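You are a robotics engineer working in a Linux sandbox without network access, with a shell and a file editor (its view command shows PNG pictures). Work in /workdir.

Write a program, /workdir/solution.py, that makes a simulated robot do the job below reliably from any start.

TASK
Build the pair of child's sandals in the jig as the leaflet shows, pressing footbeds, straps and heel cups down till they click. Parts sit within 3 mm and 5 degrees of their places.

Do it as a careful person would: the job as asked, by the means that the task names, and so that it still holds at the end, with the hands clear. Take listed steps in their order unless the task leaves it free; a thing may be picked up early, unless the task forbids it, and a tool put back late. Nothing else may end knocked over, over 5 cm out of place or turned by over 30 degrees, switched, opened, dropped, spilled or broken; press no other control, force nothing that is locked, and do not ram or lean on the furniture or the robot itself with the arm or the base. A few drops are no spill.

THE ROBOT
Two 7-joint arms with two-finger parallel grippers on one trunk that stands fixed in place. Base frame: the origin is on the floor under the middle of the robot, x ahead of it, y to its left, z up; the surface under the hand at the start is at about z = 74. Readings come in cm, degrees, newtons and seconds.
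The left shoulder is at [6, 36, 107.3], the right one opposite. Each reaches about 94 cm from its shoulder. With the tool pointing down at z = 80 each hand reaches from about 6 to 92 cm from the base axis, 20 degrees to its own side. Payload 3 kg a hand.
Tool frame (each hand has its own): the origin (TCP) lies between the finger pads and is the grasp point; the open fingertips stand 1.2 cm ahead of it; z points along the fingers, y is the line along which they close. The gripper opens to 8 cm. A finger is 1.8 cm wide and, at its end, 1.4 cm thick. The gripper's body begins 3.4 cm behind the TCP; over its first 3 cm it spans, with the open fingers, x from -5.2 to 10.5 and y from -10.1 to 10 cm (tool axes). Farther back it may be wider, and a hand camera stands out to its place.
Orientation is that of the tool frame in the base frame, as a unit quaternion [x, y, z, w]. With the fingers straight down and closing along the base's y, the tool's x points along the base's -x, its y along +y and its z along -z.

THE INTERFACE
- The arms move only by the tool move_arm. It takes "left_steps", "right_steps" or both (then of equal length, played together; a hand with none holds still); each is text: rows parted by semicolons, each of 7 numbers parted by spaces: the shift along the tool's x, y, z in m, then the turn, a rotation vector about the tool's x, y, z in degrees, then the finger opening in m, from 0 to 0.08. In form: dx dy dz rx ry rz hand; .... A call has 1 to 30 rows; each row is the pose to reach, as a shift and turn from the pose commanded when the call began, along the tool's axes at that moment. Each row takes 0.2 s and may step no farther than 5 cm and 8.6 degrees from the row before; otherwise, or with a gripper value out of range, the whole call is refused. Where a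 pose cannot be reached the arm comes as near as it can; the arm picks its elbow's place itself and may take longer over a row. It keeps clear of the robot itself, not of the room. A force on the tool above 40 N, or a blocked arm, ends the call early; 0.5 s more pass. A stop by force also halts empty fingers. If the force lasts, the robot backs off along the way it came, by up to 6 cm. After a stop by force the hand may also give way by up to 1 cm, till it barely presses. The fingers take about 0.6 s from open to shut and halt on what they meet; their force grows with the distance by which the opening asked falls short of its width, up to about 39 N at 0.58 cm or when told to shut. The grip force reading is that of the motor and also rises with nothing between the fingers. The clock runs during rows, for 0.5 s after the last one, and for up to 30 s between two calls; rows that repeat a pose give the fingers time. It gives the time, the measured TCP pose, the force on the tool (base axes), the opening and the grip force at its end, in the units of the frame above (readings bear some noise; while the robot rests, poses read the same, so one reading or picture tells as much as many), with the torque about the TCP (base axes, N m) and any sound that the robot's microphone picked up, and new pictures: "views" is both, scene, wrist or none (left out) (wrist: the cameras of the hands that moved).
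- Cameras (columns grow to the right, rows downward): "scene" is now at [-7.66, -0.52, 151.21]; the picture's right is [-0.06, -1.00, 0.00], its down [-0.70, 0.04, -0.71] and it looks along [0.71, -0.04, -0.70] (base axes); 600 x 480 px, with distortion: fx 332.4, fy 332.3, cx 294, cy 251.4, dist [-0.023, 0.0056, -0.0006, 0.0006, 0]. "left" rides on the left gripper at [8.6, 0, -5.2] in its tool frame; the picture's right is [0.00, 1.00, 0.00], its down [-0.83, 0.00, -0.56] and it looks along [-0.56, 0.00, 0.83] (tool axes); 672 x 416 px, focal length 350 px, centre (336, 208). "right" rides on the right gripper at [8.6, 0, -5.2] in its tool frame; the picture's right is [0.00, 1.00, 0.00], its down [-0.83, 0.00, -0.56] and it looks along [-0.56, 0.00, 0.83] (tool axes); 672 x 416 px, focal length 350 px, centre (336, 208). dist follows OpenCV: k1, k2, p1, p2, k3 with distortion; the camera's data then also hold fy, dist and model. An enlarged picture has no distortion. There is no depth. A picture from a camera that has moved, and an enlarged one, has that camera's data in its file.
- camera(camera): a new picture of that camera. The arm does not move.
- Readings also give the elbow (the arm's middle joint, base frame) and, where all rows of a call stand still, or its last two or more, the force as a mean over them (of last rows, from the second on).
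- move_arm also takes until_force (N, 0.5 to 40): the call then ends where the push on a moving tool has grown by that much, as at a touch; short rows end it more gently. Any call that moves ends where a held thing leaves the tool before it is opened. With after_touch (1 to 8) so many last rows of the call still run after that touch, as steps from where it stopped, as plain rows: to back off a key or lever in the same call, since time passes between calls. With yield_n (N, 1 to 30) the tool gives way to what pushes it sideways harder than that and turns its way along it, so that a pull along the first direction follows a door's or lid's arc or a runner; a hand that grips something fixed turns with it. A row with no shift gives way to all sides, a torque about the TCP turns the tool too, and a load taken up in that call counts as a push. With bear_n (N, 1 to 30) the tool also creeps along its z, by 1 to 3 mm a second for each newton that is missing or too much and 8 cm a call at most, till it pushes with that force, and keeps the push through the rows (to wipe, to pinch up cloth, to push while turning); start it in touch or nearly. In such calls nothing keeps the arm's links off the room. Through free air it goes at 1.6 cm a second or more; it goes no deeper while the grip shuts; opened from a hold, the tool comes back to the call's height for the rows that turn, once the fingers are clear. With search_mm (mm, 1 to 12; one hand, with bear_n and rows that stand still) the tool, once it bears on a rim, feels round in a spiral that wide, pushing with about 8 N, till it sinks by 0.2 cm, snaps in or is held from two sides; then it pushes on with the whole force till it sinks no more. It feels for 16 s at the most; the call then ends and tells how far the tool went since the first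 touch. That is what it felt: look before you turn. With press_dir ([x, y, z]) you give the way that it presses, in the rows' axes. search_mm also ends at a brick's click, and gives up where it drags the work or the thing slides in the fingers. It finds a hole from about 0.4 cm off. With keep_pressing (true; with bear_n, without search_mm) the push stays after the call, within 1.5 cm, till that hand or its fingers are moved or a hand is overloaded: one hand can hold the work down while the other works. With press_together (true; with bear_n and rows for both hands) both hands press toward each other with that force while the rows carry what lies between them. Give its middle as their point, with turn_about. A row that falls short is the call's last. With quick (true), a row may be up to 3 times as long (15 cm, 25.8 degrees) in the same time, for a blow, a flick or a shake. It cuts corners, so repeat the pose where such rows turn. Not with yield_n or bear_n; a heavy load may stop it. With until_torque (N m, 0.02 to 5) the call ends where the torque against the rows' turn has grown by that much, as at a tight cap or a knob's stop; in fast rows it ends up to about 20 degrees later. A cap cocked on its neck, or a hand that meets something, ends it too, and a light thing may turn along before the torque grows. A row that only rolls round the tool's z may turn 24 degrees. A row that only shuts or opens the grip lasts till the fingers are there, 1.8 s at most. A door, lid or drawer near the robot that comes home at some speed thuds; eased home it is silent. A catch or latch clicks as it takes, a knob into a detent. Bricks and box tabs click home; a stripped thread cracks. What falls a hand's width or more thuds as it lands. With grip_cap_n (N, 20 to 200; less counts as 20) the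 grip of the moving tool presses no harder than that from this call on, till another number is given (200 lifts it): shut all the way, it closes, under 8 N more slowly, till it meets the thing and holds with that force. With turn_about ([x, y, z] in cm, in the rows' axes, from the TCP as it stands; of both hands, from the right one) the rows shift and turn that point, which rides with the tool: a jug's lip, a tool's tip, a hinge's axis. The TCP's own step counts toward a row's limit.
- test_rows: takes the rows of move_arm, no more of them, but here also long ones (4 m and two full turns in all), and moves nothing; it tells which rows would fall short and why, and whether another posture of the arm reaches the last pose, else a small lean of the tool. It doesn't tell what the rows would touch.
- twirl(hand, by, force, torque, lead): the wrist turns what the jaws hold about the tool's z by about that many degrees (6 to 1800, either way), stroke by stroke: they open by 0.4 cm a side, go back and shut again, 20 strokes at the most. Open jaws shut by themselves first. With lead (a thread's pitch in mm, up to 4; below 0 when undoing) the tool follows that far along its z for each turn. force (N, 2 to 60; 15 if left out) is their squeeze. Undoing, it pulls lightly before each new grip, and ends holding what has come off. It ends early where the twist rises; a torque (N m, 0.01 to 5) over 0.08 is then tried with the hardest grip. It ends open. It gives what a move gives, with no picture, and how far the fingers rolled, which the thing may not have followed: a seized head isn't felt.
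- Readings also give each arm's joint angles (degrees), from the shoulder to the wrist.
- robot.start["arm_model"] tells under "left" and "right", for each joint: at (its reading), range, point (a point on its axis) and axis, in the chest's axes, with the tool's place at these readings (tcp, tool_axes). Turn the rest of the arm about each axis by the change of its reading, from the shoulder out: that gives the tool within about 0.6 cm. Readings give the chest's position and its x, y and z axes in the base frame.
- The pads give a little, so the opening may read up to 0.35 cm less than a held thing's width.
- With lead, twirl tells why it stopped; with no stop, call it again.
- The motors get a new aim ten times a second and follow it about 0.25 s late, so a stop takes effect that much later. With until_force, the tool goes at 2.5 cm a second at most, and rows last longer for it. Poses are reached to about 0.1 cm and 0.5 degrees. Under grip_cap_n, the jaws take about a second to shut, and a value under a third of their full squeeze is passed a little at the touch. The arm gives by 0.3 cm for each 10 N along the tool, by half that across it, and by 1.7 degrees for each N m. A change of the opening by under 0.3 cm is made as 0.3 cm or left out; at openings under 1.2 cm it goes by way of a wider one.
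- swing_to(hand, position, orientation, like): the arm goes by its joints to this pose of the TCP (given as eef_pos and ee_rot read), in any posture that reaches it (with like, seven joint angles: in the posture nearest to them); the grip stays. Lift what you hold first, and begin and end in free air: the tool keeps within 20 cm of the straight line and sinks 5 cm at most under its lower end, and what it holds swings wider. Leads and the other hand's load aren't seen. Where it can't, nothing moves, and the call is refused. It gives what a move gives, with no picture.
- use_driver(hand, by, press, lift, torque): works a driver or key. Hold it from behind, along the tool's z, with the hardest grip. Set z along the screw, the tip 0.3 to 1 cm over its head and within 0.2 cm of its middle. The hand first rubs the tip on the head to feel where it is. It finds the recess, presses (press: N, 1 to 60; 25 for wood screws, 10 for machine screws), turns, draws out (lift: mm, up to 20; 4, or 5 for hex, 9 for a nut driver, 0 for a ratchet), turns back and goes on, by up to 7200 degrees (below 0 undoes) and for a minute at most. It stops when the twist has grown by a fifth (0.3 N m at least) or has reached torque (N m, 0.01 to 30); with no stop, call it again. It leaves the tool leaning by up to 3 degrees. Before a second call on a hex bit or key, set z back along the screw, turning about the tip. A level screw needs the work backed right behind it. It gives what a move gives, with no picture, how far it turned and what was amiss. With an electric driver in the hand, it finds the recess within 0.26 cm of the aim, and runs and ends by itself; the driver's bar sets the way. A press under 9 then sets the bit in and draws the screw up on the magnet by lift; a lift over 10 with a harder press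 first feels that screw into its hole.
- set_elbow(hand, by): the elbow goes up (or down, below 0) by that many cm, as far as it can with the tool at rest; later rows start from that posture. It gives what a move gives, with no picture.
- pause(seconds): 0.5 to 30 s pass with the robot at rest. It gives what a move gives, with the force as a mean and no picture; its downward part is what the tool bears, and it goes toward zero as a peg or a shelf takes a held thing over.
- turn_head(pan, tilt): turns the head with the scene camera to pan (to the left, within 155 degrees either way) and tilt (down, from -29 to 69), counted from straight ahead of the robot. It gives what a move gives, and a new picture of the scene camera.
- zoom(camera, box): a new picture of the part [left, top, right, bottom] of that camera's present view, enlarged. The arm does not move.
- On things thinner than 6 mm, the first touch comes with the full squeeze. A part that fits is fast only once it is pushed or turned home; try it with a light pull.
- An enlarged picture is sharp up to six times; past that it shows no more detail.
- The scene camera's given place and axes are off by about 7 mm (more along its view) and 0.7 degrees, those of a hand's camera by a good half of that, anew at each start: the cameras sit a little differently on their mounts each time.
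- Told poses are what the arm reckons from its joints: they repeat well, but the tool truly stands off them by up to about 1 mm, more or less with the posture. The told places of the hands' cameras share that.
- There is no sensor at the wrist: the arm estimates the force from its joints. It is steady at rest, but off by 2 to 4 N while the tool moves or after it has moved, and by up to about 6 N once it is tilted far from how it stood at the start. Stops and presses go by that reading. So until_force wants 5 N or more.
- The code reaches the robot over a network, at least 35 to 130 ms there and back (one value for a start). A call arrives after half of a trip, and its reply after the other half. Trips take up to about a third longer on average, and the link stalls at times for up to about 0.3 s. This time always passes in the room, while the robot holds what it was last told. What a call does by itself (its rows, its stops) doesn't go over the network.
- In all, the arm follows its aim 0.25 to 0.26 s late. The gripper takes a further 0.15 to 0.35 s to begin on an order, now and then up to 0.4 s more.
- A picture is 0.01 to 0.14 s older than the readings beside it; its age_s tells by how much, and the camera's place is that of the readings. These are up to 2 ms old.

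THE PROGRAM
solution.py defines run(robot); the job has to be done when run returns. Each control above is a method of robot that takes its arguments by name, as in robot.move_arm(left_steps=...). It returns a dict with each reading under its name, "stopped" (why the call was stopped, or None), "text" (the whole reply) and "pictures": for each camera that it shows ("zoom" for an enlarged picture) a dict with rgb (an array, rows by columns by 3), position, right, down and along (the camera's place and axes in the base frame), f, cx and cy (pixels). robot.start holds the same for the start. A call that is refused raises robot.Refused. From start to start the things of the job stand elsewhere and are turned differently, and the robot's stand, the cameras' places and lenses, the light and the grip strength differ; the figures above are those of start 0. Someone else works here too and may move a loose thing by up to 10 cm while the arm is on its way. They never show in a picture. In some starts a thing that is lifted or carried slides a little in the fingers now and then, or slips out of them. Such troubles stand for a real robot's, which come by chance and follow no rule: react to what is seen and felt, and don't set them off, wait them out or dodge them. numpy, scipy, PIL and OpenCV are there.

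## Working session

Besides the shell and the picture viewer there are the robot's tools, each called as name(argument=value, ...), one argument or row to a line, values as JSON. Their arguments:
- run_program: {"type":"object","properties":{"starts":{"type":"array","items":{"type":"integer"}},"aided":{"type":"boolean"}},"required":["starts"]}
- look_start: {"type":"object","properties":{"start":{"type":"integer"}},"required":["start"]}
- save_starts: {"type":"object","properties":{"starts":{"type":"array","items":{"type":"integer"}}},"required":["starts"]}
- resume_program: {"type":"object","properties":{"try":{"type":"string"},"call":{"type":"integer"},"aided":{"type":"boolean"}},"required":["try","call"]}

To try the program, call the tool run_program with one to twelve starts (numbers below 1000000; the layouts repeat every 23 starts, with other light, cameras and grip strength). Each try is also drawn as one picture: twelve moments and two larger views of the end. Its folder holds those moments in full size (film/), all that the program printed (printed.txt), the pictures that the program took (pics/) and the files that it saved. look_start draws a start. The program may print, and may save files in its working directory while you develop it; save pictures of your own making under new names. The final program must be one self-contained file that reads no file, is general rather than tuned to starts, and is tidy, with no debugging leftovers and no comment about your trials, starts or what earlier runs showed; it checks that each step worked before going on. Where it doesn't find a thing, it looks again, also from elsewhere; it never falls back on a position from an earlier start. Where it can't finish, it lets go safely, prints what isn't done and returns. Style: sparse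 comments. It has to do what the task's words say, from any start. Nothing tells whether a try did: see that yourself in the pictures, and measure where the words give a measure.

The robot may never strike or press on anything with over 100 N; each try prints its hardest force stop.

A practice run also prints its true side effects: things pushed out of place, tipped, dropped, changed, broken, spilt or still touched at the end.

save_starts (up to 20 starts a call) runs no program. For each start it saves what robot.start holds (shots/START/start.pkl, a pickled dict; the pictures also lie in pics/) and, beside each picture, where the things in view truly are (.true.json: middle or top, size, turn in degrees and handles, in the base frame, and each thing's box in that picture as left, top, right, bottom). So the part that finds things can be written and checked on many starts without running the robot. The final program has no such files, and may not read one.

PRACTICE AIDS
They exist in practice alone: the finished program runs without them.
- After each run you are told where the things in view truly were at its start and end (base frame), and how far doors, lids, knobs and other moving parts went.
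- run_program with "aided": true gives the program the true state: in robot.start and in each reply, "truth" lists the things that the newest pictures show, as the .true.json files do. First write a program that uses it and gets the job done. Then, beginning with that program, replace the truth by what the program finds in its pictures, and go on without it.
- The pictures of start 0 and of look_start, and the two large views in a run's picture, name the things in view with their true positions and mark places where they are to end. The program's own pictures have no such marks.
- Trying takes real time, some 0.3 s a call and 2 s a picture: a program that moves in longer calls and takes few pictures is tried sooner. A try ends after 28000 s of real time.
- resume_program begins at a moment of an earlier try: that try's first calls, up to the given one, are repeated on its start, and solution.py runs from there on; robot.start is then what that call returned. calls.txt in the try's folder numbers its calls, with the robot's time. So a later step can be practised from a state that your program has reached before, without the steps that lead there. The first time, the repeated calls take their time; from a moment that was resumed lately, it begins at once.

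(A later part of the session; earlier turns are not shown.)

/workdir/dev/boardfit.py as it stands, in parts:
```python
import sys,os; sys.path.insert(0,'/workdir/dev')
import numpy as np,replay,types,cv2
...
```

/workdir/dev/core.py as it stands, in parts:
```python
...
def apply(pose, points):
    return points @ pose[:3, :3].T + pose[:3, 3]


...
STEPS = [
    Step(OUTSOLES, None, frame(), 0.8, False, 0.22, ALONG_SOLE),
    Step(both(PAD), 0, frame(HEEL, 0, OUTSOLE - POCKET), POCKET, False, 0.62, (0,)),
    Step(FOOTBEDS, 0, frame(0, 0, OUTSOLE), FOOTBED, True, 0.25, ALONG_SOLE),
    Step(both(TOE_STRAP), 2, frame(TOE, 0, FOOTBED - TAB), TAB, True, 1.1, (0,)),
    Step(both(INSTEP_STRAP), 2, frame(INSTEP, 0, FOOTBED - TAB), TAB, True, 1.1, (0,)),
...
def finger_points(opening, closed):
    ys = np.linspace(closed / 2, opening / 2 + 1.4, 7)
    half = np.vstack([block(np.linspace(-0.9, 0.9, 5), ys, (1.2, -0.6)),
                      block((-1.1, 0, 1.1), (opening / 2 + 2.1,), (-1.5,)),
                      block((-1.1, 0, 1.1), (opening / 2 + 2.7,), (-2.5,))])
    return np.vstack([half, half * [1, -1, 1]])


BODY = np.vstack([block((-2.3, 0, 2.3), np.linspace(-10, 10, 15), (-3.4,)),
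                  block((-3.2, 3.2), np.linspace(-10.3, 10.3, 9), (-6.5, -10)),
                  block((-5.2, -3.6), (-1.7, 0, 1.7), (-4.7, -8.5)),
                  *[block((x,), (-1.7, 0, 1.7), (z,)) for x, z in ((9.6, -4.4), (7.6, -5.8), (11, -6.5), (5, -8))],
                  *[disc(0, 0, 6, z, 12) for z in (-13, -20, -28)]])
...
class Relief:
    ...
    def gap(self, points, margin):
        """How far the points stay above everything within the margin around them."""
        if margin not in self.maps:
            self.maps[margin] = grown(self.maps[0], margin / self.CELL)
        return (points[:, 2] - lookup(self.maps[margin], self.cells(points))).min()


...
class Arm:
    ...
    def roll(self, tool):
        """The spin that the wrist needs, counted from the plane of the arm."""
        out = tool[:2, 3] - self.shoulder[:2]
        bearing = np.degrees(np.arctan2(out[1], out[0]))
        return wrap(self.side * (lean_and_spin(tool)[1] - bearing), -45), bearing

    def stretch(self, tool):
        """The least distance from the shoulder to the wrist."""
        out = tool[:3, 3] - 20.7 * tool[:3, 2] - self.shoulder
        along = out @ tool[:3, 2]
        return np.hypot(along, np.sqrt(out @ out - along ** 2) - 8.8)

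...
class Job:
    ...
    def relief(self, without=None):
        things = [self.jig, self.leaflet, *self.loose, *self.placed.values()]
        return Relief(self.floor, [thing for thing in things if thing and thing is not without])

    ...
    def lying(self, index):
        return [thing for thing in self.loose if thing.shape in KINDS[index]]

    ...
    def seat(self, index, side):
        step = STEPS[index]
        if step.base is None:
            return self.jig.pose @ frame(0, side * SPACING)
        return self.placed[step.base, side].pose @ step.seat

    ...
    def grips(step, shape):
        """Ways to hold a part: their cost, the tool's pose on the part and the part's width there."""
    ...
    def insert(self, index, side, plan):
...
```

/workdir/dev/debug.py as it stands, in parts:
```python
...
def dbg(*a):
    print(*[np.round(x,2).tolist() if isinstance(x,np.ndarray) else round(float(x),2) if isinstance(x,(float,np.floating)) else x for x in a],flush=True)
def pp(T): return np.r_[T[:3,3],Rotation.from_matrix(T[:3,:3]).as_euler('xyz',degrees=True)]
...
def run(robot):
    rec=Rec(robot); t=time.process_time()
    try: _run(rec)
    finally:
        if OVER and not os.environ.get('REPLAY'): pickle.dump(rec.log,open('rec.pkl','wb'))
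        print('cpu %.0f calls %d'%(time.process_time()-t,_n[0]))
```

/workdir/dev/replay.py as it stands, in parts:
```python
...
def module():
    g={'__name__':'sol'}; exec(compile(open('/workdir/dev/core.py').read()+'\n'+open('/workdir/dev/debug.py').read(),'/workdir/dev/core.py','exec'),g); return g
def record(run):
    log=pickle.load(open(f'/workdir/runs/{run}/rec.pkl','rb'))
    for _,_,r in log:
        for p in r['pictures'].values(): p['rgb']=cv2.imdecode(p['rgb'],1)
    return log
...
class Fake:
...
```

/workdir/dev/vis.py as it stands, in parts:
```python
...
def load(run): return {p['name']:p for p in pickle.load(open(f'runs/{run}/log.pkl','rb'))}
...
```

View /tmp/m.png

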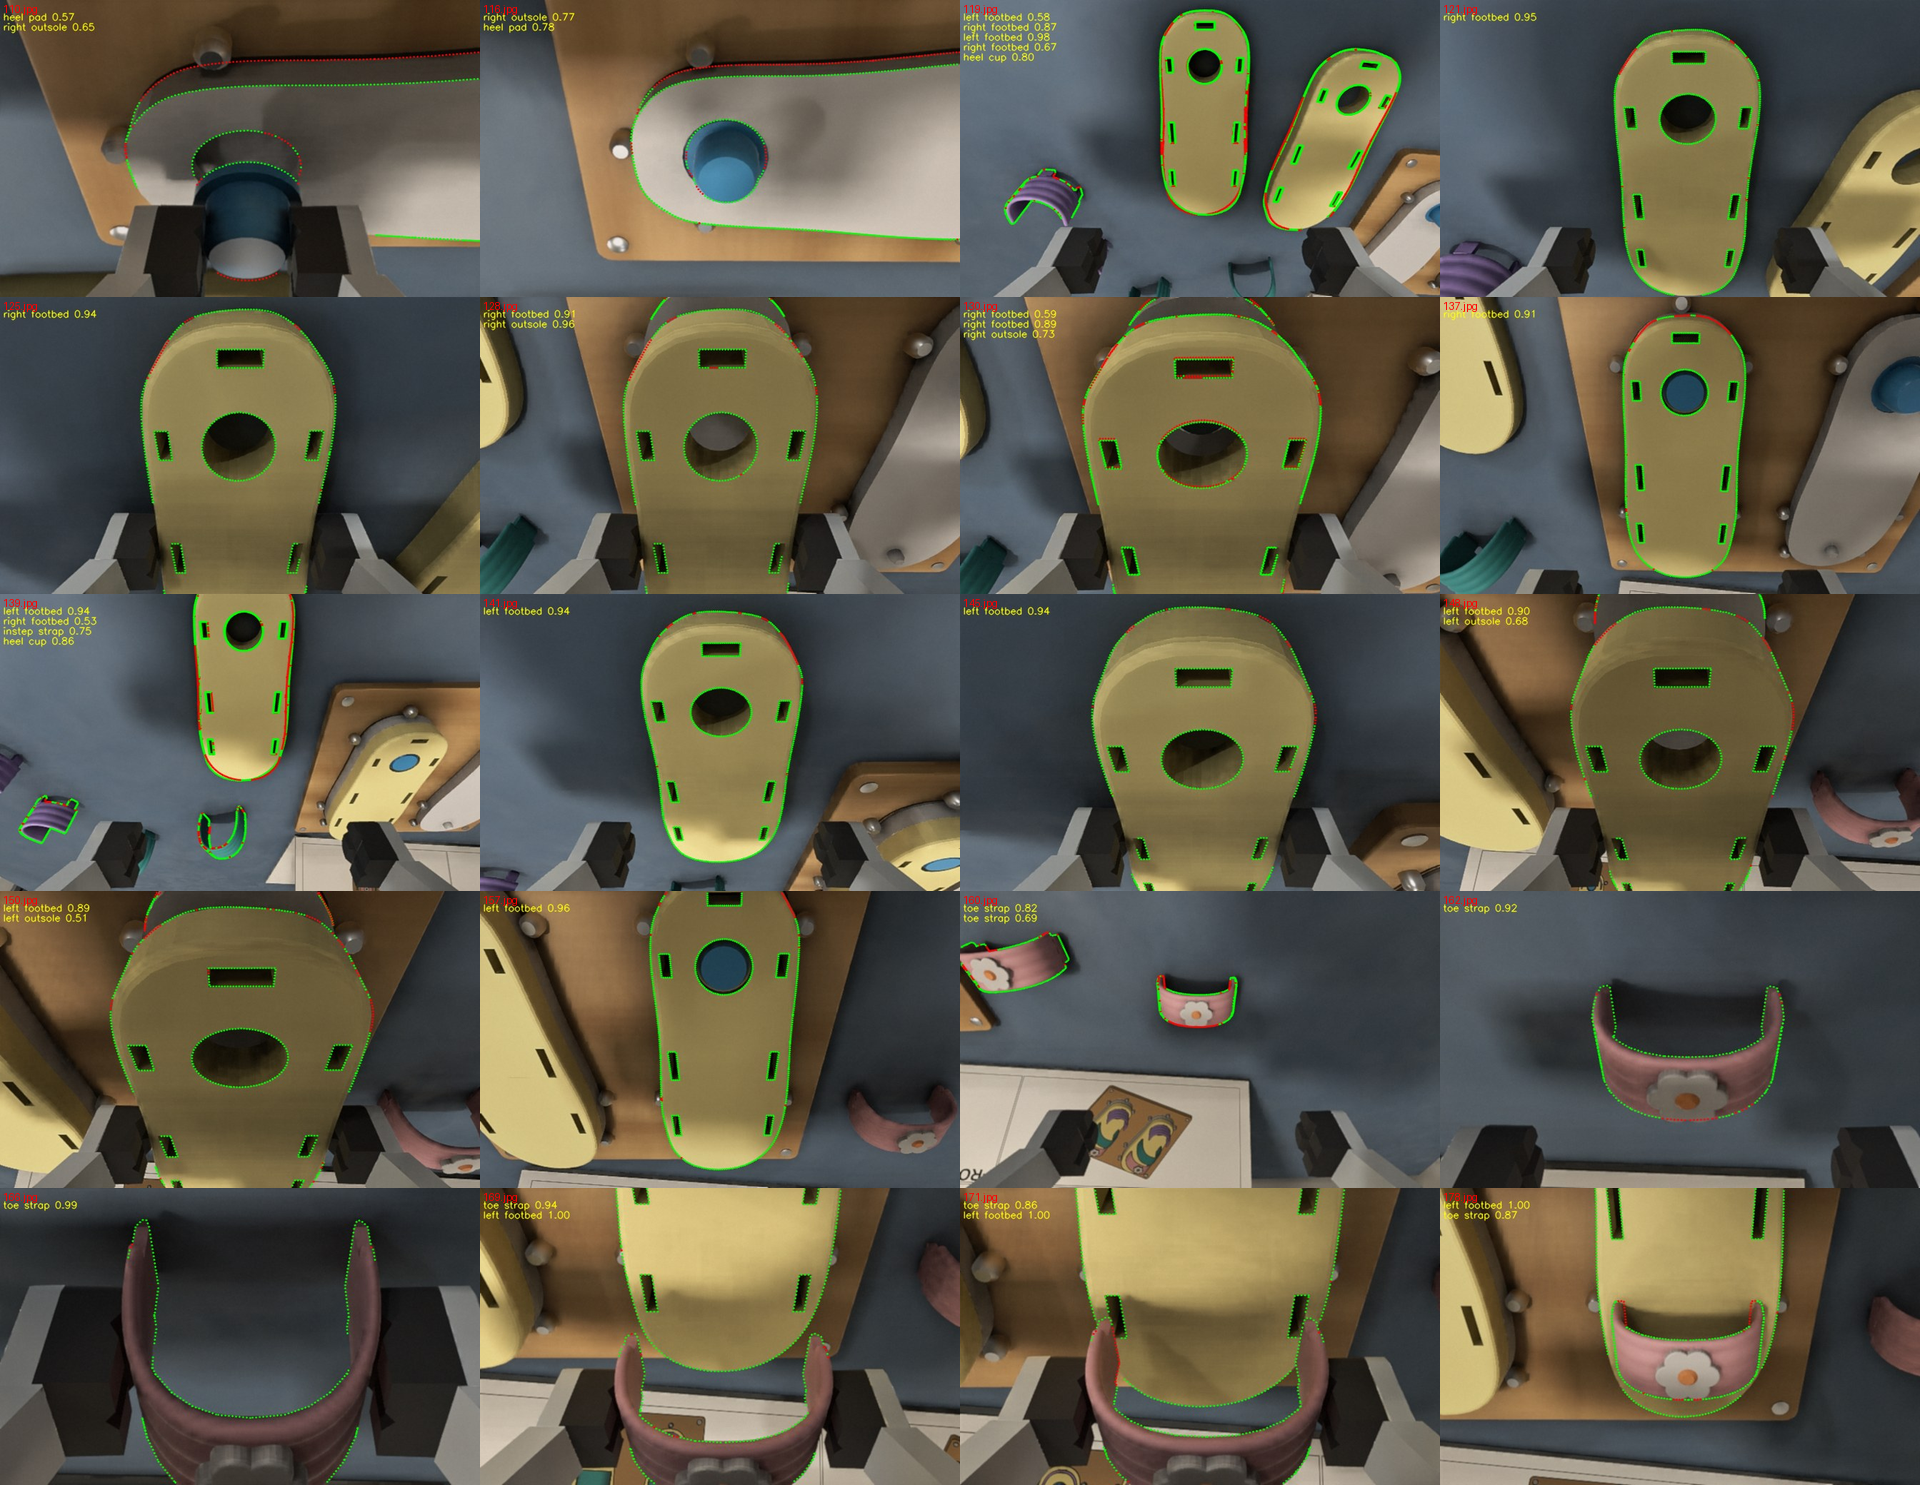

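```bash
cd /workdir
cat > /tmp/t.py <<'E'
import sys,os; sys.path.insert(0,'/workdir/dev')
import numpy as np,replay,types,cv2,io,contextlib
g=replay.module(); globals().update({k:v for k,v in g.items() if not k.startswith('__')}); os.chdir('/tmp/rp')
log=replay.record('009_start12')
print([ (k,v) for k,v in log[175][2].items() if k in('heard','stopped','sound')], log[175][2].keys())
job=Job(replay.Fake(log))
with contextlib.redirect_stdout(io.StringIO()):
    try: job.run()
    except BaseException as e: err=e
print(repr(err))
for t in job.loose+list(job.placed.values()): dbg(t.shape.name,pp(t.pose))
t=job.lying(3)[0]; rel=job.relief(t); goal=job.seat(3,-1); dbg(pp(goal))
for cost,grip,w in job.grips(STEPS[3],t.shape):
    if cost>7: continue
    for arm in job.arms:
        o=[]
        for pose,op in ((t.pose,w+.6),(goal,w+.7)):
          for turn in t.shape.turns:
            tool=pose@turn@grip; o.append('%.1f %.0f %.1f %.1f |'%(arm.stretch(tool),arm.roll(tool)[0],rel.gap(apply(tool,finger_points(op,w)),.2),rel.gap(apply(tool,BODY),.8)))
        if pp(grip)[5]>90 or pp(grip)[5]<-90: print(arm.name,pp(grip)[4].round(),*o)
E
OVER=0 python3 /tmp/t.py
```

```text
[('stopped', "stopped in row 16 (left hand): the force on the tool changed by as much as was asked; the commanded pose now lies on the row's line, as far along as the tool got"), ('heard', 'snap')] dict_keys(['stopped', 'text', 'clock', 'left_eef_pos', 'left_ee_rot', 'left_force', 'left_moment', 'left_width', 'left_finger_force', 'left_joint angles', 'left_elbow', 'right_eef_pos', 'right_ee_rot', 'right_force', 'right_moment', 'right_width', 'right_finger_force', 'right_joint angles', 'right_elbow', "left joints allow a turn about the tool's z of", 'chest position', 'chest axes', 'head pan, tilt', 'heard', 'stopped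 in row 16 (left hand)', 'pictures'])
AttributeError("'NoneType' object has no attribute 'name'")
toe strap [78.12, 16.46, 74.13, -0.09, -0.36, 7.65]
instep strap [83.08, -18.38, 73.97, 0.12, -0.04, 23.42]
instep strap [89.77, -29.46, 73.9, -0.02, -0.04, 41.43]
heel cup [82.65, -36.15, 73.98, -0.01, 0.04, 35.51]
heel cup [74.75, -38.53, 73.99, -0.0, 0.12, 6.21]
left outsole [74.7, 5.42, 74.52, -0.1, -0.06, 4.4]
right outsole [75.4, -4.94, 74.42, -0.09, -0.06, 4.14]
heel pad [69.47, 4.95, 75.38, -0.1, -0.02, 4.55]
heel pad [70.17, -5.3, 75.4, -0.06, 0.04, 3.99]
right footbed [75.36, -4.79, 75.79, 0.0, 0.0, 3.8]
left footbed [74.64, 5.52, 75.7, -0.02, -0.02, 4.47]
toe strap [78.31, 5.73, 76.06, -0.01, -0.09, 4.15]
[78.96, -4.56, 76.15, 0.0, 0.0, 3.8]
left -25.0 75.2 23 1.3 1.0 | 60.3 -157 1.3 -0.0 | 83.1 33 0.3 2.0 | 69.1 -147 0.3 2.0 |
right -25.0 89.2 28 1.3 1.0 | 74.7 -152 1.3 -0.0 | 80.1 19 0.3 2.0 | 64.4 -160 0.3 2.0 |
left -20.0 73.4 23 1.3 0.8 | 61.3 -157 1.3 0.1 | 81.5 33 0.3 2.1 | 70.1 -147 0.3 2.1 |
right -20.0 87.5 28 1.3 0.8 | 75.7 -152 1.3 0.1 | 78.2 19 0.3 2.1 | 65.5 -160 0.3 2.1 |
left -15.0 71.6 23 1.3 0.7 | 62.4 -157 1.3 0.1 | 79.8 33 0.3 2.1 | 71.2 -147 0.3 2.1 |
right -15.0 85.8 28 1.3 0.7 | 76.8 -152 1.3 0.1 | 76.3 19 0.3 2.1 | 66.7 -160 0.3 2.1 |
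left -10.0 69.8 23 1.3 0.3 | 63.7 -157 1.3 -0.3 | 78.2 33 0.3 2.1 | 72.4 -147 0.3 2.1 |
right -10.0 84.1 28 1.3 0.3 | 78.1 -152 1.3 -0.3 | 74.5 20 0.3 2.1 | 68.0 -160 0.3 2.1 |
left -5.0 68.2 23 1.3 0.1 | 65.1 -157 1.3 -0.1 | 76.6 33 0.3 2.1 | 73.7 -147 0.3 2.1 |
right -5.0 82.5 28 1.3 0.1 | 79.5 -152 1.3 -0.1 | 72.8 20 0.3 2.1 | 69.5 -160 0.3 2.1 |
left 0.0 66.6 23 1.3 0.0 | 66.6 -157 1.3 0.0 | 75.1 33 0.3 2.0 | 75.1 -147 0.3 2.0 |
right 0.0 80.9 28 1.3 0.0 | 80.9 -152 1.3 0.0 | 71.1 20 0.3 2.0 | 71.1 -160 0.3 2.0 |
left 5.0 65.1 23 1.3 -0.1 | 68.2 -157 1.3 0.1 | 73.7 33 0.3 2.1 | 76.6 -147 0.3 2.0 |
right 5.0 79.5 28 1.3 -0.1 | 82.5 -152 1.3 0.1 | 69.5 20 0.3 2.1 | 72.8 -160 0.3 2.0 |
left 10.0 63.7 23 1.3 -0.3 | 69.8 -157 1.3 0.3 | 72.4 33 0.3 2.1 | 78.2 -147 0.3 1.1 |
right 10.0 78.1 28 1.3 -0.3 | 84.1 -152 1.3 0.3 | 68.0 20 0.3 2.1 | 74.5 -160 0.3 1.1 |
left 15.0 62.4 23 1.3 0.1 | 71.6 -157 1.3 0.1 | 71.2 33 0.3 2.1 | 79.8 -147 0.3 -1.9 |
right 15.0 76.8 28 1.3 0.1 | 85.8 -152 1.3 0.1 | 66.7 20 0.3 2.1 | 76.3 -161 0.3 -1.9 |
left 20.0 61.3 23 1.3 0.1 | 73.4 -157 1.3 -0.9 | 70.1 33 0.3 2.1 | 81.5 -147 0.3 -3.0 |
right 20.0 75.7 28 1.3 0.1 | 87.5 -152 1.3 -0.9 | 65.5 20 0.3 2.1 | 78.2 -161 0.3 -3.0 |
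left 25.0 60.3 23 1.3 -0.0 | 75.2 -157 1.3 -2.0 | 69.1 33 0.3 1.7 | 83.1 -147 0.3 -4.0 |
right 25.0 74.7 28 1.3 -0.0 | 89.2 -152 1.3 -2.0 | 64.4 20 0.3 1.7 | 80.1 -161 0.3 -4.0 |
```

```bash
cd /workdir && python3 - <<'E'
import pickle,json,numpy as np
for s in range(23):
    st=pickle.load(open(f'shots/{s}/start.pkl','rb'))
    T={}
    for c in ('scene','left','right'):
        for o in json.load(open(f'shots/{s}/pics/000_{c}.true.json'))['things']:
            T[(o['name'],tuple(o.get('centre',o.get('top',[0]))))]=o
    print(s,np.round(st['left_eef_pos']),np.round(st['right_eef_pos']),len([k for k in T if any(w in k[0] for w in ('sole','pad','footbed','strap','cup'))]),[(k[0],np.round(k[1]).tolist()) for k in T if not any(w in k[0] for w in ('sole','pad','footbed','strap','cup'))])
print(list(T.values())[0]); print(json.load(open(f'shots/0/pics/000_scene.true.json')).keys())
E
cat dev/jigfit.py | head -12; ls dev
```

```text
0 [ 58.  36. 107.] [ 59. -21. 101.] 12 [('door lever', [36.0, 63.0, 102.0])]
1 [49. 23. 98.] [ 61. -21. 106.] 12 [('door lever', [38.0, 61.0, 102.0])]
2 [ 55.  30. 105.] [ 50. -14. 105.] 12 [('door lever', [33.0, 64.0, 102.0])]
3 [ 49.  40. 103.] [ 63. -13. 107.] 12 [('door lever', [31.0, 67.0, 102.0])]
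4 [ 45.  28. 102.] [ 54. -19.  99.] 12 [('door lever', [38.0, 62.0, 102.0])]
5 [ 49.  30. 107.] [ 53. -15. 104.] 12 [('door lever', [37.0, 63.0, 102.0])]
6 [ 47.  33. 100.] [ 56. -19. 101.] 12 [('door lever', [33.0, 64.0, 102.0])]
7 [ 60.  26. 102.] [ 59. -21.  98.] 12 [('door lever', [43.0, 60.0, 102.0]), ('sandal leaflet', [98.0, -13.0, 87.0])]
8 [49. 24. 99.] [ 61. -11. 109.] 12 [('door lever', [36.0, 63.0, 102.0])]
9 [ 58.  28. 100.] [ 60. -26. 102.] 12 [('door lever', [42.0, 58.0, 102.0])]
10 [ 57.  35. 108.] [ 52. -14. 102.] 12 [('door lever', [34.0, 64.0, 102.0])]
11 [ 54.  30. 100.] [ 51. -13. 102.] 12 [('door lever', [40.0, 61.0, 102.0])]
12 [52. 31. 98.] [ 64. -18. 107.] 12 [('door lever', [34.0, 66.0, 102.0])]
13 [ 55.  31. 101.] [ 67. -19. 108.] 12 [('door lever', [40.0, 61.0, 102.0]), ('sandal leaflet', [100.0, -1.0, 87.0])]
14 [ 58.  30. 108.] [ 50. -19. 102.] 12 [('door lever', [40.0, 61.0, 102.0])]
15 [ 61.  32. 102.] [ 49. -19.  99.] 11 [('door lever', [45.0, 60.0, 102.0])]
16 [ 64.  22. 104.] [ 63. -25. 108.] 12 [('door lever', [40.0, 60.0, 102.0])]
17 [ 51.  26. 105.] [ 66. -19. 108.] 12 [('door lever', [37.0, 64.0, 102.0])]
18 [ 61.  29. 106.] [ 49. -20. 103.] 12 [('door lever', [46.0, 58.0, 102.0])]
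19 [51. 19. 99.] [ 56. -31. 107.] 12 [('door lever', [45.0, 58.0, 102.0])]
20 [44. 29. 99.] [ 62. -17. 107.] 12 [('door lever', [36.0, 64.0, 102.0])]
21 [ 50.  34. 106.] [ 48.  -8. 104.] 12 [('door lever', [33.0, 64.0, 102.0])]
22 [ 53.  42. 101.] [ 67. -16.  99.] 12 [('door lever', [31.0, 67.0, 102.0]), ('sandal leaflet', [102.0, 7.0, 87.0])]
{'name': 'white left-foot outsole', 'centre': [66.1, 32.2, 74.8], 'size': [6.4, 16.1, 1.6], 'yaw': -77.0, 'tilt': 0, 'foot_top_z': [74.0, 75.6]}
dict_keys(['time_s', 'things'])
from vis import *
L=load('004_start12')
for n in ['j0','j4','fl0','cup7','k0','k4','or0','pad0']:
    p=L[n];h=p['hand'];R=Rot.from_quat(p['st'][h+'_ee_rot']).as_matrix();print(n,R.T@(p['position']-p['st'][h+'_eef_pos']),R.T@p['along'],R.T@p['right'])
th=np.linspace(0,2*np.pi,200,endpoint=False);K=14
B=np.stack([np.ones_like(th)]+[f(k*th) for k in range(1,K) for f in (np.cos,np.sin)],1)
def outl(c):
    r=B@c;return np.stack([8*r*np.cos(th),3.1*r*np.sin(th),0*r],1)
def model(x):
    o=outl(x[18:18+B.shape[1]]);a=o+[0,5.25,0];P=np.vstack([a,a*[1,-1,1]])
    t=np.roll(o,-1,0)-np.roll(o,1,0);t=np.vstack([t,t*[1,-1,1]])
    J=se3([x[12],x[13],x[14],x[16],x[17],x[15]]);return tf(J,P),t@J[:3,:3].T
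boardfit.py
build.py
colors.py
core.py
debug.py
jig.pkl
jigfit.py
mont.py
q.pkl
replay.py
shapefit.py
t_detect.py
vis.py
xlib.py
```

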